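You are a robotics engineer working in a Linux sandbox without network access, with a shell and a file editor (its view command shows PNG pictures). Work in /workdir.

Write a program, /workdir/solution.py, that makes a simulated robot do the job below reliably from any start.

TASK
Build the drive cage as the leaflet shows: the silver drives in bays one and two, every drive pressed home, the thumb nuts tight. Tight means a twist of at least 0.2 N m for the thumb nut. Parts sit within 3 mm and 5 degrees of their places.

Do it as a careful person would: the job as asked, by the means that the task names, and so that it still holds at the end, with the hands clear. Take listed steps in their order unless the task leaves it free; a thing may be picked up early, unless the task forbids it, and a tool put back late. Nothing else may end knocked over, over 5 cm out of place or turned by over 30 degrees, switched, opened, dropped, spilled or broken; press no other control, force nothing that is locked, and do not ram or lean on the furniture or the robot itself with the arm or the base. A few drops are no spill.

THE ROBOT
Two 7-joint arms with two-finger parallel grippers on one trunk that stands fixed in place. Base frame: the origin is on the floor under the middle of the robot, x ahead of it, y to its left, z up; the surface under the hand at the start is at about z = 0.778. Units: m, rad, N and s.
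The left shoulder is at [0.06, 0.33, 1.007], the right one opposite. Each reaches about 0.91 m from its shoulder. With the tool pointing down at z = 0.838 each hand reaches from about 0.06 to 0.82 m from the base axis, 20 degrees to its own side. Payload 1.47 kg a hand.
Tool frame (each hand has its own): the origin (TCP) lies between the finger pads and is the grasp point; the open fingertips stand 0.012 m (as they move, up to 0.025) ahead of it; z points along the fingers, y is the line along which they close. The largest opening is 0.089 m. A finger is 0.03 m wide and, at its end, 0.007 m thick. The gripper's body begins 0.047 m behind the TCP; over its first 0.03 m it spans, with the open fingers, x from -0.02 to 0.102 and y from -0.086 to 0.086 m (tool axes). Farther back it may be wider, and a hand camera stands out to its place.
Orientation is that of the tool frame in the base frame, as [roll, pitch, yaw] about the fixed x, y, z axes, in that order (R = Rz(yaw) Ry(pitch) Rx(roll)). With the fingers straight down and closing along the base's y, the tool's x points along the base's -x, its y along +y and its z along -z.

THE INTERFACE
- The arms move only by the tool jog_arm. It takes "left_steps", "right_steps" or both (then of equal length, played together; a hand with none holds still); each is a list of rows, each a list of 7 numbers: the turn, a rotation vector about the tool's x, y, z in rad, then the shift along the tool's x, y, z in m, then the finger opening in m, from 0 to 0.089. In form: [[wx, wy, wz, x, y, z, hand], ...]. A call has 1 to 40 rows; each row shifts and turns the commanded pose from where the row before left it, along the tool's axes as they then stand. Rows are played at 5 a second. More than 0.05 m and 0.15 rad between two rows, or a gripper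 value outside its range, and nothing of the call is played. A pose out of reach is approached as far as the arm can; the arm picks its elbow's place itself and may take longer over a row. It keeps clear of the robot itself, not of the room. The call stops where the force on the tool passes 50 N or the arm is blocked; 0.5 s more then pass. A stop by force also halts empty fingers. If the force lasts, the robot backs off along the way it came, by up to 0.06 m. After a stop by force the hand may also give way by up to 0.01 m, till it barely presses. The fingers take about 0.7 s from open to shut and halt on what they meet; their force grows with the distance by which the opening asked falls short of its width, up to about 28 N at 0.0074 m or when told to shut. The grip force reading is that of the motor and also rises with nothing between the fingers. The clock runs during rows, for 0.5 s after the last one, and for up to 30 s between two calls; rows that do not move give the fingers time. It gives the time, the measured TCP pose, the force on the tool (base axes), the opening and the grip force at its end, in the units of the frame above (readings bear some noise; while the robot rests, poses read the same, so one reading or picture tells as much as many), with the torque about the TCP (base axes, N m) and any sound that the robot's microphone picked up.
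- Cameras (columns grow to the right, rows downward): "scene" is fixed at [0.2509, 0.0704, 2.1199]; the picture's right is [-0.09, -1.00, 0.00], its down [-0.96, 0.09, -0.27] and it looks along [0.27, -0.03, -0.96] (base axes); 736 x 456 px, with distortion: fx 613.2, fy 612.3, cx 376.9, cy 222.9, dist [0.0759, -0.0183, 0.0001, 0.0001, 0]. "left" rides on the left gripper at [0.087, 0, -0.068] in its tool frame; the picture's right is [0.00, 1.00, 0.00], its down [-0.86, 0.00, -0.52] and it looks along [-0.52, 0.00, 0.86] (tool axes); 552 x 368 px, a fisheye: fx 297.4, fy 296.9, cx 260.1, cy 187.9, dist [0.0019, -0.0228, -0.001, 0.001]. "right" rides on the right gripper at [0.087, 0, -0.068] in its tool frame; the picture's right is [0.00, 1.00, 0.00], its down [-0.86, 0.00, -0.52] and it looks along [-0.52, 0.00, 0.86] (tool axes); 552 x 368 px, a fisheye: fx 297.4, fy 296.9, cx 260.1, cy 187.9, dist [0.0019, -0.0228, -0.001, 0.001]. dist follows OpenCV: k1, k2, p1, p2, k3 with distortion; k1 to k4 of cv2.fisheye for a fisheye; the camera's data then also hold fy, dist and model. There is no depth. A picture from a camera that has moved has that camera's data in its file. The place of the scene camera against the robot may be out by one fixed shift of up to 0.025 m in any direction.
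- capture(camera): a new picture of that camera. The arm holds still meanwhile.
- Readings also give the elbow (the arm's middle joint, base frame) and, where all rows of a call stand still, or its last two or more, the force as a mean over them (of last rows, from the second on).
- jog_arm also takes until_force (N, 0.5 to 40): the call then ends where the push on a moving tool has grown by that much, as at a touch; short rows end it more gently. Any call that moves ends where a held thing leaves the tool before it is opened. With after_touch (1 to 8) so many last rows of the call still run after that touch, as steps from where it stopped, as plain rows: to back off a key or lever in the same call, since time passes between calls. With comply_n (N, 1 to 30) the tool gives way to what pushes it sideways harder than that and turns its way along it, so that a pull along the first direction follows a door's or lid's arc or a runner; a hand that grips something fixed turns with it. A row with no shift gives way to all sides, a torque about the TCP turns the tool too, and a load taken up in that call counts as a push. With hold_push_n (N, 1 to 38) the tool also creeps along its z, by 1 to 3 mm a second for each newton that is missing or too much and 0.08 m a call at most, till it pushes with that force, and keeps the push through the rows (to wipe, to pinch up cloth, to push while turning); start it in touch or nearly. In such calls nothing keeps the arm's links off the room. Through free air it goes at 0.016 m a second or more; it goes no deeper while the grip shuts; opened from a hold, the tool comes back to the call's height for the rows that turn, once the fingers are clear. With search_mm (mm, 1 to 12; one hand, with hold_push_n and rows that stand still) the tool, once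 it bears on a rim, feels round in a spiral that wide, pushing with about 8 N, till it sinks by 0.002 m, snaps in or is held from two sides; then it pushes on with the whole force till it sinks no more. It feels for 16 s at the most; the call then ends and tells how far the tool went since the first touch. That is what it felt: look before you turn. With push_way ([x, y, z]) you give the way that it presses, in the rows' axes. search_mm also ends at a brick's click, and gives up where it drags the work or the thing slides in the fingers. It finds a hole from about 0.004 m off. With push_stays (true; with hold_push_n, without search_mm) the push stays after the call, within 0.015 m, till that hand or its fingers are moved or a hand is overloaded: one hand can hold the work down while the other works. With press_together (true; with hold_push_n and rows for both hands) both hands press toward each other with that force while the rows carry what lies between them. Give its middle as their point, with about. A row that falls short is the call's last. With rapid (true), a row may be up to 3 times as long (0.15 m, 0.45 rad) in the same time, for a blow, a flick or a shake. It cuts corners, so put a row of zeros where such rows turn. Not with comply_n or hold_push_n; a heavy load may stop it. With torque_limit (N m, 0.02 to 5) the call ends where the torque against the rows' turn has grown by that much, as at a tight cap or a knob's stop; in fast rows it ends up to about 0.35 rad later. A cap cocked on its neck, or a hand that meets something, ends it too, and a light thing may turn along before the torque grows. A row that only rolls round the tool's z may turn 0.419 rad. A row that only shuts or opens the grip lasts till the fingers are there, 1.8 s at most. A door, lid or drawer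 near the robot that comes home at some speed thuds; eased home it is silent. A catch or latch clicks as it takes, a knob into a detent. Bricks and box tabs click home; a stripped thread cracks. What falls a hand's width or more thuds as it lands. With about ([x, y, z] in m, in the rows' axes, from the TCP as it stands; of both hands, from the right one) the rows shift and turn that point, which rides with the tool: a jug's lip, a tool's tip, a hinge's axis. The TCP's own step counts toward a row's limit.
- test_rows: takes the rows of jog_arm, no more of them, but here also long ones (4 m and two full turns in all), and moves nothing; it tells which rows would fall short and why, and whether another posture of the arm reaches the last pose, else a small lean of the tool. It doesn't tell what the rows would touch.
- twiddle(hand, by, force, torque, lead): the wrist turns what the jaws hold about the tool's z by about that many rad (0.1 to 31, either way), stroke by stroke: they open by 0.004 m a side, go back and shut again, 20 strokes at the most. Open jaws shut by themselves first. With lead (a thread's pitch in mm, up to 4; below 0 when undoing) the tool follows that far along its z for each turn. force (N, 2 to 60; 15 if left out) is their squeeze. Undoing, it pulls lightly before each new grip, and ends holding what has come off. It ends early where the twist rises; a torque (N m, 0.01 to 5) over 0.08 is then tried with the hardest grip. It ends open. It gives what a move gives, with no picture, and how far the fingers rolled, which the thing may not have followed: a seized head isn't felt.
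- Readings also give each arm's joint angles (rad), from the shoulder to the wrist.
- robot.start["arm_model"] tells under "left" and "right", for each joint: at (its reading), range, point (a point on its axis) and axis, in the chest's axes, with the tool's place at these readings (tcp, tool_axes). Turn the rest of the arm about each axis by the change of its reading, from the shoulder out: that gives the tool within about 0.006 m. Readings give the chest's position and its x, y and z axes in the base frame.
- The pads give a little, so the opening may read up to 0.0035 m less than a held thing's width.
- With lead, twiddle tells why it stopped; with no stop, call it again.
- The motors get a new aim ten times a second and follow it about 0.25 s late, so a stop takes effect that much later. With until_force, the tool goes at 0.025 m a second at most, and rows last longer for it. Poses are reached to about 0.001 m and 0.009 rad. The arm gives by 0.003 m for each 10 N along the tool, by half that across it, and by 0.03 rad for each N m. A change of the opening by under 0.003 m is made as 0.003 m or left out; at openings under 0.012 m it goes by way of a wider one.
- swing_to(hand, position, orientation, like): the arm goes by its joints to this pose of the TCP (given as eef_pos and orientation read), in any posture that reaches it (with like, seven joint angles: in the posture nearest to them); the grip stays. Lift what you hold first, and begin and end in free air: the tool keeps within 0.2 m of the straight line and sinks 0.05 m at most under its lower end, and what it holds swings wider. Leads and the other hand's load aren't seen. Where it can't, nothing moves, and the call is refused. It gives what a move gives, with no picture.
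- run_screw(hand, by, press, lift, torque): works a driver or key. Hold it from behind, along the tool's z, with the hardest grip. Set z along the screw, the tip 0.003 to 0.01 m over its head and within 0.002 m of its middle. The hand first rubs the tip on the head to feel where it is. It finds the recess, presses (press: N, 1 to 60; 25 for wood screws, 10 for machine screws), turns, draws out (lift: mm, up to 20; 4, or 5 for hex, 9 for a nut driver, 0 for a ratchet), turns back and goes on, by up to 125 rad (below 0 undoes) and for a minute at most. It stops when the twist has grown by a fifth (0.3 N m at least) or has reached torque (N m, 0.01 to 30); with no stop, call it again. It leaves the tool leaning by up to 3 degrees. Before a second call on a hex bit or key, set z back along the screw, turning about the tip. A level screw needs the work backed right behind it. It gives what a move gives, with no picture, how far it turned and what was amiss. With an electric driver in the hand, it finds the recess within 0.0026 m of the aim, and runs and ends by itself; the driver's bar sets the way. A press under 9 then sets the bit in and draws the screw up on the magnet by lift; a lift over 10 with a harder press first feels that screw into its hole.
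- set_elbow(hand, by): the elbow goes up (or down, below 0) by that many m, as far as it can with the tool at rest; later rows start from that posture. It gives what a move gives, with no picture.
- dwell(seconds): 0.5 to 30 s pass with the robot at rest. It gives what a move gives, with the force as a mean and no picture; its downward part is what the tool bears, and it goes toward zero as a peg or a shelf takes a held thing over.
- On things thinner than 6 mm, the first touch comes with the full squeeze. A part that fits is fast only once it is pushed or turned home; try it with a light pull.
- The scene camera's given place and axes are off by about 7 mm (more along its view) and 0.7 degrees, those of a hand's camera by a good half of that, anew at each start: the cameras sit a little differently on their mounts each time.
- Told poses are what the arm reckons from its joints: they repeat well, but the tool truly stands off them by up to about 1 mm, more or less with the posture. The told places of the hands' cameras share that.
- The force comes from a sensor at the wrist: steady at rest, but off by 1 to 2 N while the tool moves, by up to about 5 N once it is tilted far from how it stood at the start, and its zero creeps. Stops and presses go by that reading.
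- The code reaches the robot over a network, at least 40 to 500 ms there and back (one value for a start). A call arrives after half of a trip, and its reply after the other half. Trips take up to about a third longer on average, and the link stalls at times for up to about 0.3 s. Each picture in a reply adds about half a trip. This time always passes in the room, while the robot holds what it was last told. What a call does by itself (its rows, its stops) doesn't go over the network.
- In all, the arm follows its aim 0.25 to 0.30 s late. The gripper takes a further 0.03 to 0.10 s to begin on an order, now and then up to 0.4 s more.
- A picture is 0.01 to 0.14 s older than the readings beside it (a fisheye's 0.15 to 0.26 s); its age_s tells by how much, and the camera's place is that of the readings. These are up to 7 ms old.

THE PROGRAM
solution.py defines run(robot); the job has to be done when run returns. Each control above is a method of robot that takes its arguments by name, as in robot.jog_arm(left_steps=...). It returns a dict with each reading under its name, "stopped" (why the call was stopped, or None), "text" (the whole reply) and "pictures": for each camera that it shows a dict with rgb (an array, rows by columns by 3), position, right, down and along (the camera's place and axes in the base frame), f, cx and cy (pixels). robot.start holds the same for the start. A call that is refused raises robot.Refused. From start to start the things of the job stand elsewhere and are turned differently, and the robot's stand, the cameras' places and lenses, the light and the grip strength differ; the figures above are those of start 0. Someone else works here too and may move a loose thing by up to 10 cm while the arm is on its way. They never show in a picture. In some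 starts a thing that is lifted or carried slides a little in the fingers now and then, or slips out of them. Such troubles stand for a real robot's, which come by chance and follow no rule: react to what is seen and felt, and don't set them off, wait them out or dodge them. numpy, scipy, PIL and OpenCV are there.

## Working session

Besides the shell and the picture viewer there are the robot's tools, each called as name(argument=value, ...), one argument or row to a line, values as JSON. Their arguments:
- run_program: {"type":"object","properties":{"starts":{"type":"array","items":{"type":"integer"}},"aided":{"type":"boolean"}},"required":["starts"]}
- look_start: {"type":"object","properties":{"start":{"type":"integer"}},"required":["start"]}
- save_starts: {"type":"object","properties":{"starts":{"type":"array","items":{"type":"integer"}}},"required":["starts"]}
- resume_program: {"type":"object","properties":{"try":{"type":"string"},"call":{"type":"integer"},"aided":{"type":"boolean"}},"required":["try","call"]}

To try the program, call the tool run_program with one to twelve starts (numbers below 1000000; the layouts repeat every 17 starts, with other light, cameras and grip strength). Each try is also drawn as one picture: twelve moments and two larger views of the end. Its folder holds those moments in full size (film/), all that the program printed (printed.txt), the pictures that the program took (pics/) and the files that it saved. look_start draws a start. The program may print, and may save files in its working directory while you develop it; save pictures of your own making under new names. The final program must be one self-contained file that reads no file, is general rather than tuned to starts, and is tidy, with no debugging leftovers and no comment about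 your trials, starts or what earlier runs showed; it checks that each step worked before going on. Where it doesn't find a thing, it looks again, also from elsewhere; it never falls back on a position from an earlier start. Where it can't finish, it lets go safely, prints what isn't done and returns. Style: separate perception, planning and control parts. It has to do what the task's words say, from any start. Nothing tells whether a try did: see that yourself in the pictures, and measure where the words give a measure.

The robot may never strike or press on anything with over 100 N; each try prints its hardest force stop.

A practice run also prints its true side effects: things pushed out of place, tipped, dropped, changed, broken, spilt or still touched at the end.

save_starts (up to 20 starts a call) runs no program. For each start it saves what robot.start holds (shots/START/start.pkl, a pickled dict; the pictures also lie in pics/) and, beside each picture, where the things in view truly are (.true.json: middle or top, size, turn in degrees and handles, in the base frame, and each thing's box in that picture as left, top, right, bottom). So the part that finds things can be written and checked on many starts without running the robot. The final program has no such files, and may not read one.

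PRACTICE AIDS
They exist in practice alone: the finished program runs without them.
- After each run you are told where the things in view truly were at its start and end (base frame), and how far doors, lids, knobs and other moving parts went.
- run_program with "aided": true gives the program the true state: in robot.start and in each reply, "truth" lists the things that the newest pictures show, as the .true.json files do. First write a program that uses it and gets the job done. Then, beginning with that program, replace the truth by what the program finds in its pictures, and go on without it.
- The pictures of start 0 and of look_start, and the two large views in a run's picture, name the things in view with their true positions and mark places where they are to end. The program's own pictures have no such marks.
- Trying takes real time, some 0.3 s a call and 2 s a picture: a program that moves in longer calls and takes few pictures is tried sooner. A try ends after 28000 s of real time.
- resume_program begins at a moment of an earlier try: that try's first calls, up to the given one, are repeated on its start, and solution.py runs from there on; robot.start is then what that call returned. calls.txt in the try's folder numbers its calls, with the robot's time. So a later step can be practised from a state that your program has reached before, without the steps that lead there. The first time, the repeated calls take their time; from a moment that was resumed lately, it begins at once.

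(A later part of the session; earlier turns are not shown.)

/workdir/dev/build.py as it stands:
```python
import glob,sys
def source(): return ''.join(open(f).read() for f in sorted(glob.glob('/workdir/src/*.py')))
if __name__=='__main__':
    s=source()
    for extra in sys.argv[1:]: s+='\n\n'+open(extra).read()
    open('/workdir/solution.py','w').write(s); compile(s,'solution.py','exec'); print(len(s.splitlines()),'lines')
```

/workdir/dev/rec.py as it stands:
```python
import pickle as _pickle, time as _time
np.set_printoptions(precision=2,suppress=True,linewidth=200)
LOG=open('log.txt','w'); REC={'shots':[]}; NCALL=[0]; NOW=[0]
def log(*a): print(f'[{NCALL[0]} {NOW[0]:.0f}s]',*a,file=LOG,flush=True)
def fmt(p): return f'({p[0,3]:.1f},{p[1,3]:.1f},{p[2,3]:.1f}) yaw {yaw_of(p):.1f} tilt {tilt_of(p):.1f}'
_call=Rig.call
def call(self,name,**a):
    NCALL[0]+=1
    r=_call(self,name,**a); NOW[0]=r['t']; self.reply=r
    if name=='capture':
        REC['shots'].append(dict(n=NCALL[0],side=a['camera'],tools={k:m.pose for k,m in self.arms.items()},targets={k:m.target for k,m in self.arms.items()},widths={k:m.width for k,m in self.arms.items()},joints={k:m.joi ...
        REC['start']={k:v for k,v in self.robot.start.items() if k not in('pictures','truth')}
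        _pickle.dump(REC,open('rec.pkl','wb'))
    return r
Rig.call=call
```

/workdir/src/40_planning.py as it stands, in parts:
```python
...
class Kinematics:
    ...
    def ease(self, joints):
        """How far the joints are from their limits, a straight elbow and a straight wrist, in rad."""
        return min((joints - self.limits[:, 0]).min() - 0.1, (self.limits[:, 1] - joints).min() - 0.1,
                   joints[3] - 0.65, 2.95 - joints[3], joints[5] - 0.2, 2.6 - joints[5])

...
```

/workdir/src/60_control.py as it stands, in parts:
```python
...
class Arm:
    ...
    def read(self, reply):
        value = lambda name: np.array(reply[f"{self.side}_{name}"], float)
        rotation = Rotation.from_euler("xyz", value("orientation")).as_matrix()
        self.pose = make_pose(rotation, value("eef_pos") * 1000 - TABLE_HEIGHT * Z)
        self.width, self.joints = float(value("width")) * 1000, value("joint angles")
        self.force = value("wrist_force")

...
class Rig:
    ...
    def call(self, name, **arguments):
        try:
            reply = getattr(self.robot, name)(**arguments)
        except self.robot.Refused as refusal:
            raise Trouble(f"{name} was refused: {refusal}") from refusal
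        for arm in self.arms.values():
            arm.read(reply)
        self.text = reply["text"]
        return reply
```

run_program(
  starts=[0,2,4,5,8,10,12,14,15,16],
  aided=true,
)

```text
start 0: the program crashed; ended at 12 s after 6 calls; force stops 0; side effects: none; picture: runs/021_start0/film.png
truly, at the start (base frame, m): cage floor middle [0.62, 0.027, 0.843], turned 172.0 degrees; backplane middle [0.755, 0.01, 0.793], turned -90.0 degrees; grooved wall middle [0.704, -0.195, 0.837], turned -90.0 degrees; grooved wall middle [0.756, -0.195, 0.837], turned 90.0 degrees; divider middle [0.59, 0.335, 0.822], turned -90.0 degrees; divider middle [0.59, 0.299, 0.822], turned -90.0 degrees; divider middle [0.59, 0.263, 0.822], turned -90.0 degrees; divider middle [0.59, 0.227, 0.822], turned -90.0 degrees; divider middle [0.59, 0.191, 0.822], turned -90.0 degrees; divider middle [0.59, 0.155, 0.822], turned -90.0 degrees; cage cover middle [0.597, -0.173, 0.792], turned -89.0 degrees; flash drive middle [0.715, 0.199, 0.832], turned -90.0 degrees; flash drive middle [0.715, 0.337, 0.832], turned -90.0 degrees; disk drive middle [0.715, 0.153, 0.832], turned -90.0 degrees; disk drive middle [0.715, 0.245, 0.832], turned -90.0 degrees; disk drive middle [0.715, 0.291, 0.832], turned -90.0 degrees
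truly, at the end (base frame, m): cage floor middle [0.62, 0.027, 0.843], turned 172.0 degrees; backplane middle [0.755, 0.01, 0.793], turned -90.0 degrees; grooved wall middle [0.704, -0.195, 0.837], turned -90.0 degrees; grooved wall middle [0.756, -0.195, 0.837], turned 90.0 degrees; divider middle [0.59, 0.335, 0.822], turned -90.0 degrees; divider middle [0.59, 0.299, 0.822], turned -90.0 degrees; divider middle [0.59, 0.263, 0.822], turned -90.0 degrees; divider middle [0.59, 0.227, 0.822], turned -90.0 degrees; divider middle [0.59, 0.191, 0.822], turned -90.0 degrees; divider middle [0.59, 0.155, 0.822], turned -90.0 degrees; cage cover middle [0.597, -0.173, 0.792], turned -89.0 degrees; flash drive middle [0.715, 0.199, 0.832], turned -90.0 degrees; flash drive middle [0.715, 0.337, 0.832], turned -90.0 degrees; disk drive middle [0.715, 0.153, 0.832], turned -90.0 degrees; disk drive middle [0.715, 0.245, 0.832], turned -90.0 degrees; disk drive middle [0.715, 0.291, 0.832], turned -90.0 degrees
Traceback (most recent call last):
  File "solution.py", line 749, in run
    v=a.look(); log('   mount',difference(a.pose,v.pose)*[1,1,1,1e3,1e3,1e3])
  File "solution.py", line 689, in look
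    picture = self.rig.call("capture", camera=self.side)["pictures"][self.side]
              ~~~~~~~~~~~~~^^^^^^^^^^^^^^^^^^^^^^^^^^^^^
  File "solution.py", line 721, in call
    r=_call(self,name,**a); NOW[0]=r['t']; self.reply=r
  File "solution.py", line 708, in call
    arm.read(reply)
    ~~~~~~~~^^^^^^^
  File "solution.py", line 657, in read
    rotation = Rotation.from_euler("xyz", value("orientation")).as_matrix()
                                          ~~~~~^^^^^^^^^^^^^^^
  File "solution.py", line 656, in <lambda>
    value = lambda name: np.array(reply[f"{self.side}_{name}"], float)
                                  ~~~~~^^^^^^^^^^^^^^^^^^^^^^^
KeyError: 'left_orientation'

start 2: the program crashed; ended at 12 s after 6 calls; force stops 0; side effects: none; picture: runs/021_start2/film.png
truly, at the start (base frame, m): cage floor middle [0.547, 0.038, 0.843], turned -90.0 degrees; backplane middle [0.662, 0.052, 0.793], turned -87.0 degrees; grooved wall middle [0.604, -0.145, 0.837], turned -90.0 degrees; grooved wall middle [0.656, -0.145, 0.837], turned 90.0 degrees; divider middle [0.49, 0.385, 0.822], turned -90.0 degrees; divider middle [0.49, 0.349, 0.822], turned -90.0 degrees; divider middle [0.49, 0.313, 0.822], turned -90.0 degrees; divider middle [0.49, 0.277, 0.822], turned -90.0 degrees; divider middle [0.49, 0.241, 0.822], turned -90.0 degrees; divider middle [0.49, 0.205, 0.822], turned -90.0 degrees; cage cover middle [0.481, -0.18, 0.792], turned -97.0 degrees; flash drive middle [0.615, 0.249, 0.832], turned -90.0 degrees; flash drive middle [0.615, 0.387, 0.832], turned -90.0 degrees; disk drive middle [0.615, 0.203, 0.832], turned -90.0 degrees; disk drive middle [0.615, 0.295, 0.832], turned -90.0 degrees; disk drive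 middle [0.615, 0.341, 0.832], turned -90.0 degrees
truly, at the end (base frame, m): cage floor middle [0.547, 0.038, 0.843], turned -90.0 degrees; backplane middle [0.662, 0.052, 0.793], turned -87.0 degrees; grooved wall middle [0.604, -0.145, 0.837], turned -90.0 degrees; grooved wall middle [0.656, -0.145, 0.837], turned 90.0 degrees; divider middle [0.49, 0.385, 0.822], turned -90.0 degrees; divider middle [0.49, 0.349, 0.822], turned -90.0 degrees; divider middle [0.49, 0.313, 0.822], turned -90.0 degrees; divider middle [0.49, 0.277, 0.822], turned -90.0 degrees; divider middle [0.49, 0.241, 0.822], turned -90.0 degrees; divider middle [0.49, 0.205, 0.822], turned -90.0 degrees; cage cover middle [0.481, -0.18, 0.792], turned -97.0 degrees; flash drive middle [0.615, 0.249, 0.832], turned -90.0 degrees; flash drive middle [0.615, 0.387, 0.832], turned -90.0 degrees; disk drive middle [0.615, 0.203, 0.832], turned -90.0 degrees; disk drive middle [0.615, 0.295, 0.832], turned -90.0 degrees; disk drive middle [0.615, 0.341, 0.832], turned -90.0 degrees
Traceback (most recent call last):
  File "solution.py", line 749, in run
    v=a.look(); log('   mount',difference(a.pose,v.pose)*[1,1,1,1e3,1e3,1e3])
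  File "solution.py", line 689, in look
    picture = self.rig.call("capture", camera=self.side)["pictures"][self.side]
              ~~~~~~~~~~~~~^^^^^^^^^^^^^^^^^^^^^^^^^^^^^
  File "solution.py", line 721, in call
    r=_call(self,name,**a); NOW[0]=r['t']; self.reply=r
  File "solution.py", line 708, in call
    arm.read(reply)
    ~~~~~~~~^^^^^^^
  File "solution.py", line 657, in read
    rotation = Rotation.from_euler("xyz", value("orientation")).as_matrix()
                                          ~~~~~^^^^^^^^^^^^^^^
  File "solution.py", line 656, in <lambda>
    value = lambda name: np.array(reply[f"{self.side}_{name}"], float)
                                  ~~~~~^^^^^^^^^^^^^^^^^^^^^^^
KeyError: 'left_orientation'

start 4: the program crashed; ended at 13 s after 6 calls; force stops 0; side effects: none; picture: runs/021_start4/film.png
truly, at the start (base frame, m): cage floor middle [0.506, 0.078, 0.843], turned 6.0 degrees; backplane middle [0.66, 0.049, 0.793], turned -79.0 degrees; grooved wall middle [0.604, -0.145, 0.837], turned -90.0 degrees; grooved wall middle [0.656, -0.145, 0.837], turned 90.0 degrees; divider middle [0.49, 0.385, 0.822], turned -90.0 degrees; divider middle [0.49, 0.349, 0.822], turned -90.0 degrees; divider middle [0.49, 0.313, 0.822], turned -90.0 degrees; divider middle [0.49, 0.277, 0.822], turned -90.0 degrees; divider middle [0.49, 0.241, 0.822], turned -90.0 degrees; divider middle [0.49, 0.205, 0.822], turned -90.0 degrees; cage cover middle [0.504, -0.192, 0.792], turned -81.0 degrees; flash drive middle [0.615, 0.249, 0.832], turned -90.0 degrees; flash drive middle [0.615, 0.387, 0.832], turned -90.0 degrees; disk drive middle [0.615, 0.203, 0.832], turned -90.0 degrees; disk drive middle [0.615, 0.295, 0.832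], turned -90.0 degrees; disk drive middle [0.615, 0.341, 0.832], turned -90.0 degrees
truly, at the end (base frame, m): cage floor middle [0.506, 0.078, 0.843], turned 6.0 degrees; backplane middle [0.66, 0.049, 0.793], turned -79.0 degrees; grooved wall middle [0.604, -0.145, 0.837], turned -90.0 degrees; grooved wall middle [0.656, -0.145, 0.837], turned 90.0 degrees; divider middle [0.49, 0.385, 0.822], turned -90.0 degrees; divider middle [0.49, 0.349, 0.822], turned -90.0 degrees; divider middle [0.49, 0.313, 0.822], turned -90.0 degrees; divider middle [0.49, 0.277, 0.822], turned -90.0 degrees; divider middle [0.49, 0.241, 0.822], turned -90.0 degrees; divider middle [0.49, 0.205, 0.822], turned -90.0 degrees; cage cover middle [0.504, -0.192, 0.792], turned -81.0 degrees; flash drive middle [0.615, 0.249, 0.832], turned -90.0 degrees; flash drive middle [0.615, 0.387, 0.832], turned -90.0 degrees; disk drive middle [0.615, 0.203, 0.832], turned -90.0 degrees; disk drive middle [0.615, 0.295, 0.832], turned -90.0 degrees; disk drive middle [0.615, 0.341, 0.832], turned -90.0 degrees
Traceback (most recent call last):
  File "solution.py", line 749, in run
    v=a.look(); log('   mount',difference(a.pose,v.pose)*[1,1,1,1e3,1e3,1e3])
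  File "solution.py", line 689, in look
    picture = self.rig.call("capture", camera=self.side)["pictures"][self.side]
              ~~~~~~~~~~~~~^^^^^^^^^^^^^^^^^^^^^^^^^^^^^
  File "solution.py", line 721, in call
    r=_call(self,name,**a); NOW[0]=r['t']; self.reply=r
  File "solution.py", line 708, in call
    arm.read(reply)
    ~~~~~~~~^^^^^^^
  File "solution.py", line 657, in read
    rotation = Rotation.from_euler("xyz", value("orientation")).as_matrix()
                                          ~~~~~^^^^^^^^^^^^^^^
  File "solution.py", line 656, in <lambda>
    value = lambda name: np.array(reply[f"{self.side}_{name}"], float)
                                  ~~~~~^^^^^^^^^^^^^^^^^^^^^^^
KeyError: 'left_orientation'

start 5: the program crashed; ended at 12 s after 6 calls; force stops 0; side effects: none; picture: runs/021_start5/film.png
truly, at the start (base frame, m): cage floor middle [0.446, 0.1, 0.843], turned 171.0 degrees; backplane middle [0.712, 0.097, 0.793], turned -95.0 degrees; grooved wall middle [0.654, -0.095, 0.837], turned -90.0 degrees; grooved wall middle [0.706, -0.095, 0.837], turned 90.0 degrees; divider middle [0.54, 0.435, 0.822], turned -90.0 degrees; divider middle [0.54, 0.399, 0.822], turned -90.0 degrees; divider middle [0.54, 0.363, 0.822], turned -90.0 degrees; divider middle [0.54, 0.327, 0.822], turned -90.0 degrees; divider middle [0.54, 0.291, 0.822], turned -90.0 degrees; divider middle [0.54, 0.255, 0.822], turned -90.0 degrees; cage cover middle [0.472, -0.083, 0.792], turned -98.0 degrees; flash drive middle [0.665, 0.299, 0.832], turned -90.0 degrees; flash drive middle [0.665, 0.437, 0.832], turned -90.0 degrees; disk drive middle [0.665, 0.253, 0.832], turned -90.0 degrees; disk drive middle [0.665, 0.345,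 0.832], turned -90.0 degrees; disk drive middle [0.665, 0.391, 0.832], turned -90.0 degrees
truly, at the end (base frame, m): cage floor middle [0.446, 0.1, 0.843], turned 171.0 degrees; backplane middle [0.712, 0.097, 0.793], turned -95.0 degrees; grooved wall middle [0.654, -0.095, 0.837], turned -90.0 degrees; grooved wall middle [0.706, -0.095, 0.837], turned 90.0 degrees; divider middle [0.54, 0.435, 0.822], turned -90.0 degrees; divider middle [0.54, 0.399, 0.822], turned -90.0 degrees; divider middle [0.54, 0.363, 0.822], turned -90.0 degrees; divider middle [0.54, 0.327, 0.822], turned -90.0 degrees; divider middle [0.54, 0.291, 0.822], turned -90.0 degrees; divider middle [0.54, 0.255, 0.822], turned -90.0 degrees; cage cover middle [0.472, -0.083, 0.792], turned -98.0 degrees; flash drive middle [0.665, 0.299, 0.832], turned -90.0 degrees; flash drive middle [0.665, 0.437, 0.832], turned -90.0 degrees; disk drive middle [0.665, 0.253, 0.832], turned -90.0 degrees; disk drive middle [0.665, 0.345, 0.832], turned -90.0 degrees; disk drive middle [0.665, 0.391, 0.832], turned -90.0 degrees
Traceback (most recent call last):
  File "solution.py", line 749, in run
    v=a.look(); log('   mount',difference(a.pose,v.pose)*[1,1,1,1e3,1e3,1e3])
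  File "solution.py", line 689, in look
    picture = self.rig.call("capture", camera=self.side)["pictures"][self.side]
              ~~~~~~~~~~~~~^^^^^^^^^^^^^^^^^^^^^^^^^^^^^
  File "solution.py", line 721, in call
    r=_call(self,name,**a); NOW[0]=r['t']; self.reply=r
  File "solution.py", line 708, in call
    arm.read(reply)
    ~~~~~~~~^^^^^^^
  File "solution.py", line 657, in read
    rotation = Rotation.from_euler("xyz", value("orientation")).as_matrix()
                                          ~~~~~^^^^^^^^^^^^^^^
  File "solution.py", line 656, in <lambda>
    value = lambda name: np.array(reply[f"{self.side}_{name}"], float)
                                  ~~~~~^^^^^^^^^^^^^^^^^^^^^^^
KeyError: 'left_orientation'

start 8: the program crashed; ended at 12 s after 6 calls; force stops 0; side effects: none; picture: runs/021_start8/film.png
truly, at the start (base frame, m): cage floor middle [0.488, 0.025, 0.843], turned -71.0 degrees; backplane middle [0.655, 0.003, 0.793], turned -92.0 degrees; grooved wall middle [0.604, -0.195, 0.837], turned -90.0 degrees; grooved wall middle [0.656, -0.195, 0.837], turned 90.0 degrees; divider middle [0.49, 0.335, 0.822], turned -90.0 degrees; divider middle [0.49, 0.299, 0.822], turned -90.0 degrees; divider middle [0.49, 0.263, 0.822], turned -90.0 degrees; divider middle [0.49, 0.227, 0.822], turned -90.0 degrees; divider middle [0.49, 0.191, 0.822], turned -90.0 degrees; divider middle [0.49, 0.155, 0.822], turned -90.0 degrees; cage cover middle [0.346, -0.16, 0.792], turned 8.0 degrees; flash drive middle [0.615, 0.199, 0.832], turned -90.0 degrees; flash drive middle [0.615, 0.337, 0.832], turned -90.0 degrees; disk drive middle [0.615, 0.153, 0.832], turned -90.0 degrees; disk drive middle [0.615, 0.245, 0.832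], turned -90.0 degrees; disk drive middle [0.615, 0.291, 0.832], turned -90.0 degrees
truly, at the end (base frame, m): cage floor middle [0.488, 0.025, 0.843], turned -71.0 degrees; backplane middle [0.655, 0.003, 0.793], turned -92.0 degrees; grooved wall middle [0.604, -0.195, 0.837], turned -90.0 degrees; grooved wall middle [0.656, -0.195, 0.837], turned 90.0 degrees; divider middle [0.49, 0.335, 0.822], turned -90.0 degrees; divider middle [0.49, 0.299, 0.822], turned -90.0 degrees; divider middle [0.49, 0.263, 0.822], turned -90.0 degrees; divider middle [0.49, 0.227, 0.822], turned -90.0 degrees; divider middle [0.49, 0.191, 0.822], turned -90.0 degrees; divider middle [0.49, 0.155, 0.822], turned -90.0 degrees; cage cover middle [0.346, -0.16, 0.792], turned 8.0 degrees; flash drive middle [0.615, 0.199, 0.832], turned -90.0 degrees; flash drive middle [0.615, 0.337, 0.832], turned -90.0 degrees; disk drive middle [0.615, 0.153, 0.832], turned -90.0 degrees; disk drive middle [0.615, 0.245, 0.832], turned -90.0 degrees; disk drive middle [0.615, 0.291, 0.832], turned -90.0 degrees
Traceback (most recent call last):
  File "solution.py", line 749, in run
    v=a.look(); log('   mount',difference(a.pose,v.pose)*[1,1,1,1e3,1e3,1e3])
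  File "solution.py", line 689, in look
    picture = self.rig.call("capture", camera=self.side)["pictures"][self.side]
              ~~~~~~~~~~~~~^^^^^^^^^^^^^^^^^^^^^^^^^^^^^
  File "solution.py", line 721, in call
    r=_call(self,name,**a); NOW[0]=r['t']; self.reply=r
  File "solution.py", line 708, in call
    arm.read(reply)
    ~~~~~~~~^^^^^^^
  File "solution.py", line 657, in read
    rotation = Rotation.from_euler("xyz", value("orientation")).as_matrix()
                                          ~~~~~^^^^^^^^^^^^^^^
  File "solution.py", line 656, in <lambda>
    value = lambda name: np.array(reply[f"{self.side}_{name}"], float)
                                  ~~~~~^^^^^^^^^^^^^^^^^^^^^^^
KeyError: 'left_orientation'

start 10: the program crashed; ended at 11 s after 6 calls; force stops 0; side effects: none; picture: runs/021_start10/film.png
truly, at the start (base frame, m): cage floor middle [0.518, 0.011, 0.843], turned 14.0 degrees; backplane middle [0.705, 0.01, 0.793], turned -90.0 degrees; grooved wall middle [0.654, -0.195, 0.837], turned -90.0 degrees; grooved wall middle [0.706, -0.195, 0.837], turned 90.0 degrees; divider middle [0.54, 0.335, 0.822], turned -90.0 degrees; divider middle [0.54, 0.299, 0.822], turned -90.0 degrees; divider middle [0.54, 0.263, 0.822], turned -90.0 degrees; divider middle [0.54, 0.227, 0.822], turned -90.0 degrees; divider middle [0.54, 0.191, 0.822], turned -90.0 degrees; divider middle [0.54, 0.155, 0.822], turned -90.0 degrees; cage cover middle [0.531, -0.244, 0.792], turned -86.0 degrees; flash drive middle [0.665, 0.199, 0.832], turned -90.0 degrees; flash drive middle [0.665, 0.337, 0.832], turned -90.0 degrees; disk drive middle [0.665, 0.153, 0.832], turned -90.0 degrees; disk drive middle [0.665, 0.245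, 0.832], turned -90.0 degrees; disk drive middle [0.665, 0.291, 0.832], turned -90.0 degrees
truly, at the end (base frame, m): cage floor middle [0.518, 0.011, 0.843], turned 14.0 degrees; backplane middle [0.705, 0.01, 0.793], turned -90.0 degrees; grooved wall middle [0.654, -0.195, 0.837], turned -90.0 degrees; grooved wall middle [0.706, -0.195, 0.837], turned 90.0 degrees; divider middle [0.54, 0.335, 0.822], turned -90.0 degrees; divider middle [0.54, 0.299, 0.822], turned -90.0 degrees; divider middle [0.54, 0.263, 0.822], turned -90.0 degrees; divider middle [0.54, 0.227, 0.822], turned -90.0 degrees; divider middle [0.54, 0.191, 0.822], turned -90.0 degrees; divider middle [0.54, 0.155, 0.822], turned -90.0 degrees; cage cover middle [0.531, -0.244, 0.792], turned -86.0 degrees; flash drive middle [0.665, 0.199, 0.832], turned -90.0 degrees; flash drive middle [0.665, 0.337, 0.832], turned -90.0 degrees; disk drive middle [0.665, 0.153, 0.832], turned -90.0 degrees; disk drive middle [0.665, 0.245, 0.832], turned -90.0 degrees; disk drive middle [0.665, 0.291, 0.832], turned -90.0 degrees
Traceback (most recent call last):
  File "solution.py", line 749, in run
    v=a.look(); log('   mount',difference(a.pose,v.pose)*[1,1,1,1e3,1e3,1e3])
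  File "solution.py", line 689, in look
    picture = self.rig.call("capture", camera=self.side)["pictures"][self.side]
              ~~~~~~~~~~~~~^^^^^^^^^^^^^^^^^^^^^^^^^^^^^
  File "solution.py", line 721, in call
    r=_call(self,name,**a); NOW[0]=r['t']; self.reply=r
  File "solution.py", line 708, in call
    arm.read(reply)
    ~~~~~~~~^^^^^^^
  File "solution.py", line 657, in read
    rotation = Rotation.from_euler("xyz", value("orientation")).as_matrix()
                                          ~~~~~^^^^^^^^^^^^^^^
  File "solution.py", line 656, in <lambda>
    value = lambda name: np.array(reply[f"{self.side}_{name}"], float)
                                  ~~~~~^^^^^^^^^^^^^^^^^^^^^^^
KeyError: 'left_orientation'

start 12: the program crashed; ended at 12 s after 6 calls; force stops 0; side effects: none; picture: runs/021_start12/film.png
truly, at the start (base frame, m): cage floor middle [0.481, -0.031, 0.843], turned 91.0 degrees; backplane middle [0.705, -0.04, 0.793], turned -90.0 degrees; grooved wall middle [0.654, -0.245, 0.837], turned -90.0 degrees; grooved wall middle [0.706, -0.245, 0.837], turned 90.0 degrees; divider middle [0.54, 0.285, 0.822], turned -90.0 degrees; divider middle [0.54, 0.249, 0.822], turned -90.0 degrees; divider middle [0.54, 0.213, 0.822], turned -90.0 degrees; divider middle [0.54, 0.177, 0.822], turned -90.0 degrees; divider middle [0.54, 0.141, 0.822], turned -90.0 degrees; divider middle [0.54, 0.105, 0.822], turned -90.0 degrees; cage cover middle [0.473, -0.281, 0.792], turned 137.0 degrees; flash drive middle [0.665, 0.149, 0.832], turned -90.0 degrees; flash drive middle [0.665, 0.287, 0.832], turned -90.0 degrees; disk drive middle [0.665, 0.103, 0.832], turned -90.0 degrees; disk drive middle [0.665, 0.195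, 0.832], turned -90.0 degrees; disk drive middle [0.665, 0.241, 0.832], turned -90.0 degrees
truly, at the end (base frame, m): cage floor middle [0.481, -0.031, 0.843], turned 91.0 degrees; backplane middle [0.705, -0.04, 0.793], turned -90.0 degrees; grooved wall middle [0.654, -0.245, 0.837], turned -90.0 degrees; grooved wall middle [0.706, -0.245, 0.837], turned 90.0 degrees; divider middle [0.54, 0.285, 0.822], turned -90.0 degrees; divider middle [0.54, 0.249, 0.822], turned -90.0 degrees; divider middle [0.54, 0.213, 0.822], turned -90.0 degrees; divider middle [0.54, 0.177, 0.822], turned -90.0 degrees; divider middle [0.54, 0.141, 0.822], turned -90.0 degrees; divider middle [0.54, 0.105, 0.822], turned -90.0 degrees; cage cover middle [0.473, -0.281, 0.792], turned 137.0 degrees; flash drive middle [0.665, 0.149, 0.832], turned -90.0 degrees; flash drive middle [0.665, 0.287, 0.832], turned -90.0 degrees; disk drive middle [0.665, 0.103, 0.832], turned -90.0 degrees; disk drive middle [0.665, 0.195, 0.832], turned -90.0 degrees; disk drive middle [0.665, 0.241, 0.832], turned -90.0 degrees
Traceback (most recent call last):
  File "solution.py", line 749, in run
    v=a.look(); log('   mount',difference(a.pose,v.pose)*[1,1,1,1e3,1e3,1e3])
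  File "solution.py", line 689, in look
    picture = self.rig.call("capture", camera=self.side)["pictures"][self.side]
              ~~~~~~~~~~~~~^^^^^^^^^^^^^^^^^^^^^^^^^^^^^
  File "solution.py", line 721, in call
    r=_call(self,name,**a); NOW[0]=r['t']; self.reply=r
  File "solution.py", line 708, in call
    arm.read(reply)
    ~~~~~~~~^^^^^^^
  File "solution.py", line 657, in read
    rotation = Rotation.from_euler("xyz", value("orientation")).as_matrix()
                                          ~~~~~^^^^^^^^^^^^^^^
  File "solution.py", line 656, in <lambda>
    value = lambda name: np.array(reply[f"{self.side}_{name}"], float)
                                  ~~~~~^^^^^^^^^^^^^^^^^^^^^^^
KeyError: 'left_orientation'

start 14: the program crashed; ended at 13 s after 6 calls; force stops 0; side effects: none; picture: runs/021_start14/film.png
truly, at the start (base frame, m): cage floor middle [0.543, 0.028, 0.843], turned 108.0 degrees; backplane middle [0.7, 0.0, 0.793], turned -100.0 degrees; grooved wall middle [0.654, -0.195, 0.837], turned -90.0 degrees; grooved wall middle [0.706, -0.195, 0.837], turned 90.0 degrees; divider middle [0.54, 0.335, 0.822], turned -90.0 degrees; divider middle [0.54, 0.299, 0.822], turned -90.0 degrees; divider middle [0.54, 0.263, 0.822], turned -90.0 degrees; divider middle [0.54, 0.227, 0.822], turned -90.0 degrees; divider middle [0.54, 0.191, 0.822], turned -90.0 degrees; divider middle [0.54, 0.155, 0.822], turned -90.0 degrees; cage cover middle [0.419, -0.189, 0.792], turned 126.0 degrees; flash drive middle [0.665, 0.199, 0.832], turned -90.0 degrees; flash drive middle [0.665, 0.337, 0.832], turned -90.0 degrees; disk drive middle [0.665, 0.153, 0.832], turned -90.0 degrees; disk drive middle [0.665, 0.245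, 0.832], turned -90.0 degrees; disk drive middle [0.665, 0.291, 0.832], turned -90.0 degrees
truly, at the end (base frame, m): cage floor middle [0.543, 0.028, 0.843], turned 108.0 degrees; backplane middle [0.7, 0.0, 0.793], turned -100.0 degrees; grooved wall middle [0.654, -0.195, 0.837], turned -90.0 degrees; grooved wall middle [0.706, -0.195, 0.837], turned 90.0 degrees; divider middle [0.54, 0.335, 0.822], turned -90.0 degrees; divider middle [0.54, 0.299, 0.822], turned -90.0 degrees; divider middle [0.54, 0.263, 0.822], turned -90.0 degrees; divider middle [0.54, 0.227, 0.822], turned -90.0 degrees; divider middle [0.54, 0.191, 0.822], turned -90.0 degrees; divider middle [0.54, 0.155, 0.822], turned -90.0 degrees; cage cover middle [0.419, -0.189, 0.792], turned 126.0 degrees; flash drive middle [0.665, 0.199, 0.832], turned -90.0 degrees; flash drive middle [0.665, 0.337, 0.832], turned -90.0 degrees; disk drive middle [0.665, 0.153, 0.832], turned -90.0 degrees; disk drive middle [0.665, 0.245, 0.832], turned -90.0 degrees; disk drive middle [0.665, 0.291, 0.832], turned -90.0 degrees
Traceback (most recent call last):
  File "solution.py", line 749, in run
    v=a.look(); log('   mount',difference(a.pose,v.pose)*[1,1,1,1e3,1e3,1e3])
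  File "solution.py", line 689, in look
    picture = self.rig.call("capture", camera=self.side)["pictures"][self.side]
              ~~~~~~~~~~~~~^^^^^^^^^^^^^^^^^^^^^^^^^^^^^
  File "solution.py", line 721, in call
    r=_call(self,name,**a); NOW[0]=r['t']; self.reply=r
  File "solution.py", line 708, in call
    arm.read(reply)
    ~~~~~~~~^^^^^^^
  File "solution.py", line 657, in read
    rotation = Rotation.from_euler("xyz", value("orientation")).as_matrix()
                                          ~~~~~^^^^^^^^^^^^^^^
  File "solution.py", line 656, in <lambda>
    value = lambda name: np.array(reply[f"{self.side}_{name}"], float)
                                  ~~~~~^^^^^^^^^^^^^^^^^^^^^^^
KeyError: 'left_orientation'

start 15: the program crashed; ended at 12 s after 6 calls; force stops 0; side effects: none; picture: runs/021_start15/film.png
truly, at the start (base frame, m): cage floor middle [0.537, 0.009, 0.843], turned 44.0 degrees; backplane middle [0.699, 0.002, 0.793], turned -93.0 degrees; grooved wall middle [0.654, -0.195, 0.837], turned -90.0 degrees; grooved wall middle [0.706, -0.195, 0.837], turned 90.0 degrees; divider middle [0.54, 0.335, 0.822], turned -90.0 degrees; divider middle [0.54, 0.299, 0.822], turned -90.0 degrees; divider middle [0.54, 0.263, 0.822], turned -90.0 degrees; divider middle [0.54, 0.227, 0.822], turned -90.0 degrees; divider middle [0.54, 0.191, 0.822], turned -90.0 degrees; divider middle [0.54, 0.155, 0.822], turned -90.0 degrees; cage cover middle [0.554, -0.186, 0.792], turned -88.0 degrees; flash drive middle [0.665, 0.199, 0.832], turned -90.0 degrees; flash drive middle [0.665, 0.337, 0.832], turned -90.0 degrees; disk drive middle [0.665, 0.153, 0.832], turned -90.0 degrees; disk drive middle [0.665, 0.245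, 0.832], turned -90.0 degrees; disk drive middle [0.665, 0.291, 0.832], turned -90.0 degrees
truly, at the end (base frame, m): cage floor middle [0.537, 0.009, 0.843], turned 44.0 degrees; backplane middle [0.699, 0.002, 0.793], turned -93.0 degrees; grooved wall middle [0.654, -0.195, 0.837], turned -90.0 degrees; grooved wall middle [0.706, -0.195, 0.837], turned 90.0 degrees; divider middle [0.54, 0.335, 0.822], turned -90.0 degrees; divider middle [0.54, 0.299, 0.822], turned -90.0 degrees; divider middle [0.54, 0.263, 0.822], turned -90.0 degrees; divider middle [0.54, 0.227, 0.822], turned -90.0 degrees; divider middle [0.54, 0.191, 0.822], turned -90.0 degrees; divider middle [0.54, 0.155, 0.822], turned -90.0 degrees; cage cover middle [0.554, -0.186, 0.792], turned -88.0 degrees; flash drive middle [0.665, 0.199, 0.832], turned -90.0 degrees; flash drive middle [0.665, 0.337, 0.832], turned -90.0 degrees; disk drive middle [0.665, 0.153, 0.832], turned -90.0 degrees; disk drive middle [0.665, 0.245, 0.832], turned -90.0 degrees; disk drive middle [0.665, 0.291, 0.832], turned -90.0 degrees
Traceback (most recent call last):
  File "solution.py", line 749, in run
    v=a.look(); log('   mount',difference(a.pose,v.pose)*[1,1,1,1e3,1e3,1e3])
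  File "solution.py", line 689, in look
    picture = self.rig.call("capture", camera=self.side)["pictures"][self.side]
              ~~~~~~~~~~~~~^^^^^^^^^^^^^^^^^^^^^^^^^^^^^
  File "solution.py", line 721, in call
    r=_call(self,name,**a); NOW[0]=r['t']; self.reply=r
  File "solution.py", line 708, in call
    arm.read(reply)
    ~~~~~~~~^^^^^^^
  File "solution.py", line 657, in read
    rotation = Rotation.from_euler("xyz", value("orientation")).as_matrix()
                                          ~~~~~^^^^^^^^^^^^^^^
  File "solution.py", line 656, in <lambda>
    value = lambda name: np.array(reply[f"{self.side}_{name}"], float)
                                  ~~~~~^^^^^^^^^^^^^^^^^^^^^^^
KeyError: 'left_orientation'

start 16: the program crashed; ended at 12 s after 6 calls; force stops 0; side effects: none; picture: runs/021_start16/film.png
truly, at the start (base frame, m): cage floor middle [0.507, 0.015, 0.843], turned -46.0 degrees; backplane middle [0.754, 0.006, 0.793], turned -82.0 degrees; grooved wall middle [0.704, -0.195, 0.837], turned -90.0 degrees; grooved wall middle [0.756, -0.195, 0.837], turned 90.0 degrees; divider middle [0.59, 0.335, 0.822], turned -90.0 degrees; divider middle [0.59, 0.299, 0.822], turned -90.0 degrees; divider middle [0.59, 0.263, 0.822], turned -90.0 degrees; divider middle [0.59, 0.227, 0.822], turned -90.0 degrees; divider middle [0.59, 0.191, 0.822], turned -90.0 degrees; divider middle [0.59, 0.155, 0.822], turned -90.0 degrees; cage cover middle [0.573, -0.213, 0.792], turned -97.0 degrees; flash drive middle [0.715, 0.199, 0.832], turned -90.0 degrees; flash drive middle [0.715, 0.337, 0.832], turned -90.0 degrees; disk drive middle [0.715, 0.153, 0.832], turned -90.0 degrees; disk drive middle [0.715, 0.245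, 0.832], turned -90.0 degrees; disk drive middle [0.715, 0.291, 0.832], turned -90.0 degrees
truly, at the end (base frame, m): cage floor middle [0.507, 0.015, 0.843], turned -46.0 degrees; backplane middle [0.754, 0.006, 0.793], turned -82.0 degrees; grooved wall middle [0.704, -0.195, 0.837], turned -90.0 degrees; grooved wall middle [0.756, -0.195, 0.837], turned 90.0 degrees; divider middle [0.59, 0.335, 0.822], turned -90.0 degrees; divider middle [0.59, 0.299, 0.822], turned -90.0 degrees; divider middle [0.59, 0.263, 0.822], turned -90.0 degrees; divider middle [0.59, 0.227, 0.822], turned -90.0 degrees; divider middle [0.59, 0.191, 0.822], turned -90.0 degrees; divider middle [0.59, 0.155, 0.822], turned -90.0 degrees; cage cover middle [0.573, -0.213, 0.792], turned -97.0 degrees; flash drive middle [0.715, 0.199, 0.832], turned -90.0 degrees; flash drive middle [0.715, 0.337, 0.832], turned -90.0 degrees; disk drive middle [0.715, 0.153, 0.832], turned -90.0 degrees; disk drive middle [0.715, 0.245, 0.832], turned -90.0 degrees; disk drive middle [0.715, 0.291, 0.832], turned -90.0 degrees
Traceback (most recent call last):
  File "solution.py", line 749, in run
    v=a.look(); log('   mount',difference(a.pose,v.pose)*[1,1,1,1e3,1e3,1e3])
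  File "solution.py", line 689, in look
    picture = self.rig.call("capture", camera=self.side)["pictures"][self.side]
              ~~~~~~~~~~~~~^^^^^^^^^^^^^^^^^^^^^^^^^^^^^
  File "solution.py", line 721, in call
    r=_call(self,name,**a); NOW[0]=r['t']; self.reply=r
  File "solution.py", line 708, in call
    arm.read(reply)
    ~~~~~~~~^^^^^^^
  File "solution.py", line 657, in read
    rotation = Rotation.from_euler("xyz", value("orientation")).as_matrix()
                                          ~~~~~^^^^^^^^^^^^^^^
  File "solution.py", line 656, in <lambda>
    value = lambda name: np.array(reply[f"{self.side}_{name}"], float)
                                  ~~~~~^^^^^^^^^^^^^^^^^^^^^^^
KeyError: 'left_orientation'
```

```bash
cd /workdir && python3 - <<'E'
f='src/60_control.py'; s=open(f).read()
s=s.replace("""        for arm in self.arms.values():
            arm.read(reply)
""","""        for arm in self.arms.values():
            if f"{arm.side}_eef_pos" in reply:
                arm.read(reply)
""")
open(f,'w').write(s)
f='src/40_planning.py'; s=open(f).read()
s=s.replace("joints[3] - 0.65, 2.95","1.9 - abs(joints[0]), joints[3] - 0.65, 2.95")
open(f,'w').write(s)
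E
python3 dev/build.py dev/rec.py /tmp/exp.py
```

```text
751 lines
```

run_program(
  starts=[0],
)

```text
start 0: the program crashed; ended at 12 s after 6 calls; force stops 0; side effects: none; picture: runs/022_start0/film.png
truly, at the start (base frame, m): cage floor middle [0.62, 0.027, 0.843], turned 172.0 degrees; backplane middle [0.755, 0.01, 0.793], turned -90.0 degrees; grooved wall middle [0.704, -0.195, 0.837], turned -90.0 degrees; grooved wall middle [0.756, -0.195, 0.837], turned 90.0 degrees; divider middle [0.59, 0.335, 0.822], turned -90.0 degrees; divider middle [0.59, 0.299, 0.822], turned -90.0 degrees; divider middle [0.59, 0.263, 0.822], turned -90.0 degrees; divider middle [0.59, 0.227, 0.822], turned -90.0 degrees; divider middle [0.59, 0.191, 0.822], turned -90.0 degrees; divider middle [0.59, 0.155, 0.822], turned -90.0 degrees; cage cover middle [0.597, -0.173, 0.792], turned -89.0 degrees; flash drive middle [0.715, 0.199, 0.832], turned -90.0 degrees; flash drive middle [0.715, 0.337, 0.832], turned -90.0 degrees; disk drive middle [0.715, 0.153, 0.832], turned -90.0 degrees; disk drive middle [0.715, 0.245, 0.832], turned -90.0 degrees; disk drive middle [0.715, 0.291, 0.832], turned -90.0 degrees
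truly, at the end (base frame, m): cage floor middle [0.62, 0.027, 0.843], turned 172.0 degrees; backplane middle [0.755, 0.01, 0.793], turned -90.0 degrees; grooved wall middle [0.704, -0.195, 0.837], turned -90.0 degrees; grooved wall middle [0.756, -0.195, 0.837], turned 90.0 degrees; divider middle [0.59, 0.335, 0.822], turned -90.0 degrees; divider middle [0.59, 0.299, 0.822], turned -90.0 degrees; divider middle [0.59, 0.263, 0.822], turned -90.0 degrees; divider middle [0.59, 0.227, 0.822], turned -90.0 degrees; divider middle [0.59, 0.191, 0.822], turned -90.0 degrees; divider middle [0.59, 0.155, 0.822], turned -90.0 degrees; cage cover middle [0.597, -0.173, 0.792], turned -89.0 degrees; flash drive middle [0.715, 0.199, 0.832], turned -90.0 degrees; flash drive middle [0.715, 0.337, 0.832], turned -90.0 degrees; disk drive middle [0.715, 0.153, 0.832], turned -90.0 degrees; disk drive middle [0.715, 0.245, 0.832], turned -90.0 degrees; disk drive middle [0.715, 0.291, 0.832], turned -90.0 degrees
Traceback (most recent call last):
  File "solution.py", line 750, in run
    v=a.look(); log('   mount',difference(a.pose,v.pose)*[1,1,1,1e3,1e3,1e3])
  File "solution.py", line 689, in look
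    picture = self.rig.call("capture", camera=self.side)["pictures"][self.side]
              ~~~~~~~~~~~~~^^^^^^^^^^^^^^^^^^^^^^^^^^^^^
  File "solution.py", line 722, in call
    r=_call(self,name,**a); NOW[0]=r['t']; self.reply=r
                                   ~^^^^^
KeyError: 't'
```

```bash
cd /workdir && cat runs/022_start0/log.txt | cut -c1-230; ls runs/022_start0/pics | grep png | tr '\n' ' '
```

```text
[5 12s] left (441.2,330.4,236.6) yaw 0.0 tilt 168.0 err [ 0.23  0.01 -0.34 -4.42 -0.45  3.91] q [ 0.01 -0.49 -0.01  2.43  0.    1.   -0.01] plan [-0.   -0.49  0.    2.43  0.    1.   -0.  ]
000_left.png 000_right.png 000_scene.png 008_left.png 
```

run_program(
  starts=[0],
)

```text
start 0: the program ran to its end; ended at 66 s after 30 calls; force stops 0; side effects: none; picture: runs/023_start0/film.png
truly, at the start (base frame, m): cage floor middle [0.62, 0.027, 0.843], turned 172.0 degrees; backplane middle [0.755, 0.01, 0.793], turned -90.0 degrees; grooved wall middle [0.704, -0.195, 0.837], turned -90.0 degrees; grooved wall middle [0.756, -0.195, 0.837], turned 90.0 degrees; divider middle [0.59, 0.335, 0.822], turned -90.0 degrees; divider middle [0.59, 0.299, 0.822], turned -90.0 degrees; divider middle [0.59, 0.263, 0.822], turned -90.0 degrees; divider middle [0.59, 0.227, 0.822], turned -90.0 degrees; divider middle [0.59, 0.191, 0.822], turned -90.0 degrees; divider middle [0.59, 0.155, 0.822], turned -90.0 degrees; cage cover middle [0.597, -0.173, 0.792], turned -89.0 degrees; flash drive middle [0.715, 0.199, 0.832], turned -90.0 degrees; flash drive middle [0.715, 0.337, 0.832], turned -90.0 degrees; disk drive middle [0.715, 0.153, 0.832], turned -90.0 degrees; disk drive middle [0.715, 0.245, 0.832], turned -90.0 degrees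; disk drive middle [0.715, 0.291, 0.832], turned -90.0 degrees
truly, at the end (base frame, m): cage floor middle [0.62, 0.027, 0.843], turned 172.0 degrees; backplane middle [0.755, 0.01, 0.793], turned -90.0 degrees; grooved wall middle [0.704, -0.195, 0.837], turned -90.0 degrees; grooved wall middle [0.756, -0.195, 0.837], turned 90.0 degrees; divider middle [0.59, 0.335, 0.822], turned -90.0 degrees; divider middle [0.59, 0.299, 0.822], turned -90.0 degrees; divider middle [0.59, 0.263, 0.822], turned -90.0 degrees; divider middle [0.59, 0.227, 0.822], turned -90.0 degrees; divider middle [0.59, 0.191, 0.822], turned -90.0 degrees; divider middle [0.59, 0.155, 0.822], turned -90.0 degrees; cage cover middle [0.597, -0.173, 0.792], turned -89.0 degrees; flash drive middle [0.715, 0.199, 0.832], turned -90.0 degrees; flash drive middle [0.715, 0.337, 0.832], turned -90.0 degrees; disk drive middle [0.715, 0.153, 0.832], turned -90.0 degrees; disk drive middle [0.715, 0.245, 0.832], turned -90.0 degrees; disk drive middle [0.715, 0.291, 0.832], turned -90.0 degrees
```

```bash
cd /workdir && cat runs/023_start0/log.txt | cut -c1-200; ls runs/023_start0/pics | grep png | tr '\n' ' '
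```

```text
[5 12s] left (441.2,330.4,236.6) yaw 0.0 tilt 168.0 err [-0.18 -0.09  0.19  0.76 -0.44  3.91] q [ 0.01 -0.49 -0.01  2.43 -0.01  0.99  0.  ] plan [-0.   -0.49  0.    2.43  0.    1.   -0.  ]
[6 12s]    mount [ 0.38 -1.38  0.52 -4.32  2.28 -0.48]
[7 15s] left (659.5,300.4,240.2) yaw 0.0 tilt 158.0 err [-0.06 -0.39  0.07 -0.1  -1.97 -3.71] q [ 0.03  0.14  0.03  1.85 -0.04  0.76  0.08] plan [ 0.05  0.14  0.    1.86 -0.03  0.76  0.07]
[8 15s]    mount [ 0.43 -1.41  0.3  -4.28  1.33  0.14]
[9 18s] left (647.0,40.4,239.8) yaw 0.0 tilt 155.0 err [-0.28 -0.09  0.46  1.9  -1.33  3.63] q [ 0.4   0.34  0.14  1.6  -0.35  0.85  0.7 ] plan [ 0.52  0.33  0.    1.61 -0.28  0.84  0.67]
[10 18s]    mount [ 0.06 -1.62  0.04 -4.67  1.62 -0.33]
[11 23s] left (534.0,39.9,216.4) yaw 70.0 tilt 170.0 err [ 0.55  0.41 -0.11  2.77  2.48  4.65] q [ 0.58  0.32  0.05  1.55 -0.19  1.32  1.89] plan [ 0.62  0.31  0.    1.56 -0.17  1.32  1.89]
[12 23s]    mount [ 0.71 -1.2   0.35 -4.18 -0.73  0.79]
[13 27s] left (428.8,30.4,238.5) yaw 0.0 tilt 165.0 err [ 0.03 -0.99  0.27 -1.59  0.2   0.  ] q [ 0.6  -0.16  0.15  2.13 -0.18  0.98  0.83] plan [ 0.76 -0.15  0.    2.13 -0.21  0.99  0.86]
[14 27s]    mount [ 0.17 -1.37  0.17 -3.13  0.52 -0.38]
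[15 34s] left (534.9,80.5,216.4) yaw -70.0 tilt 170.0 err [-0.08 -0.49 -0.02  5.37  0.47  1.25] q [ 0.45  0.11 -0.02  1.87  0.14  1.04 -0.85] plan [ 0.44  0.11  0.    1.86  0.14  1.05 -0.85]
[16 34s]    mount [-0.65 -1.06  0.19 -3.25  2.43  0.06]
[17 38s] left (380.0,330.0,300.0) yaw 0.0 tilt 180.0 err [ 0.1  -0.6  -0.3  -3.59 -2.   -2.  ] q [ 0.14 -0.54 -0.1   2.22 -0.05  1.46  0.05] plan [-0.   -0.54  0.    2.22 -0.    1.46 -0.  ]
[18 40s] right (440.9,-330.2,237.5) yaw 0.0 tilt 168.0 err [-0.14 -0.05 -0.9  -2.01 -0.44  1.96] q [-0.   -0.49  0.    2.42 -0.    1.    0.  ] plan [-0.   -0.49  0.    2.43 -0.    1.   -0.  ]
[19 40s]    mount [ 0.14 -0.29  0.15 -4.45  1.14 -0.21]
[20 43s] right (659.1,-300.2,241.0) yaw 0.0 tilt 158.0 err [ 0.08  0.05 -0.13  0.28  0.03 -4.64] q [ 0.02  0.14  0.04  1.85 -0.04  0.76  0.07] plan [ 0.06  0.14  0.    1.86 -0.03  0.76  0.07]
[21 43s]    mount [ 0.15 -0.4  -0.03 -4.58  2.15  0.24]
[22 46s] right (646.5,-40.2,240.6) yaw 0.0 tilt 155.0 err [ 0.41 -0.35  0.38  2.74  3.67  1.8 ] q [ 0.39  0.33  0.15  1.61 -0.35  0.85  0.71] plan [ 0.52  0.33  0.    1.61 -0.28  0.84  0.67]
[23 46s]    mount [ 0.03 -0.07  0.08 -3.94  0.53  0.26]
[24 51s] right (534.2,-39.5,217.2) yaw -70.0 tilt 170.0 err [ 0.26 -0.08  0.08  2.25  5.46 -3.68] q [ 0.57  0.31  0.06  1.56 -0.2   1.32  1.9 ] plan [ 0.62  0.31  0.    1.56 -0.17  1.32  1.89]
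[25 51s]    mount [ 0.09 -0.55 -0.26 -1.91  2.43  1.49]
[26 56s] right (428.4,-30.2,239.3) yaw 0.0 tilt 165.0 err [-0.01  0.25 -0.14 -0.56 -1.8  -3.87] q [ 0.59 -0.15  0.16  2.12 -0.18  0.99  0.83] plan [ 0.76 -0.15  0.    2.12 -0.21  0.99  0.86]
[27 56s]    mount [ 0.2  -0.21 -0.24 -4.54  1.15  1.41]
[28 62s] right (534.5,-80.6,217.2) yaw 70.0 tilt 170.0 err [-0.41  0.29 -0.04  1.46  3.47  0.72] q [ 0.44  0.11 -0.01  1.86  0.15  1.05 -0.85] plan [ 0.44  0.11  0.    1.86  0.14  1.05 -0.85]
[29 62s]    mount [ 0.3   0.08 -0.05 -2.26 -1.49  0.36]
[30 66s] right (380.0,-330.0,300.0) yaw 0.0 tilt 180.0 err [ 0.4   0.1  -0.1  -3.59  2.    0.  ] q [ 0.16 -0.54 -0.12  2.22 -0.06  1.46  0.07] plan [ 0.   -0.54  0.    2.22 -0.    1.46  0.  ]
000_left.png 000_right.png 000_scene.png 008_left.png 010_left.png 013_left.png 015_left.png 018_left.png 021_left.png 025_right.png 027_right.png 030_right.png 032_right.png 035_right.png 038_right.png 
```

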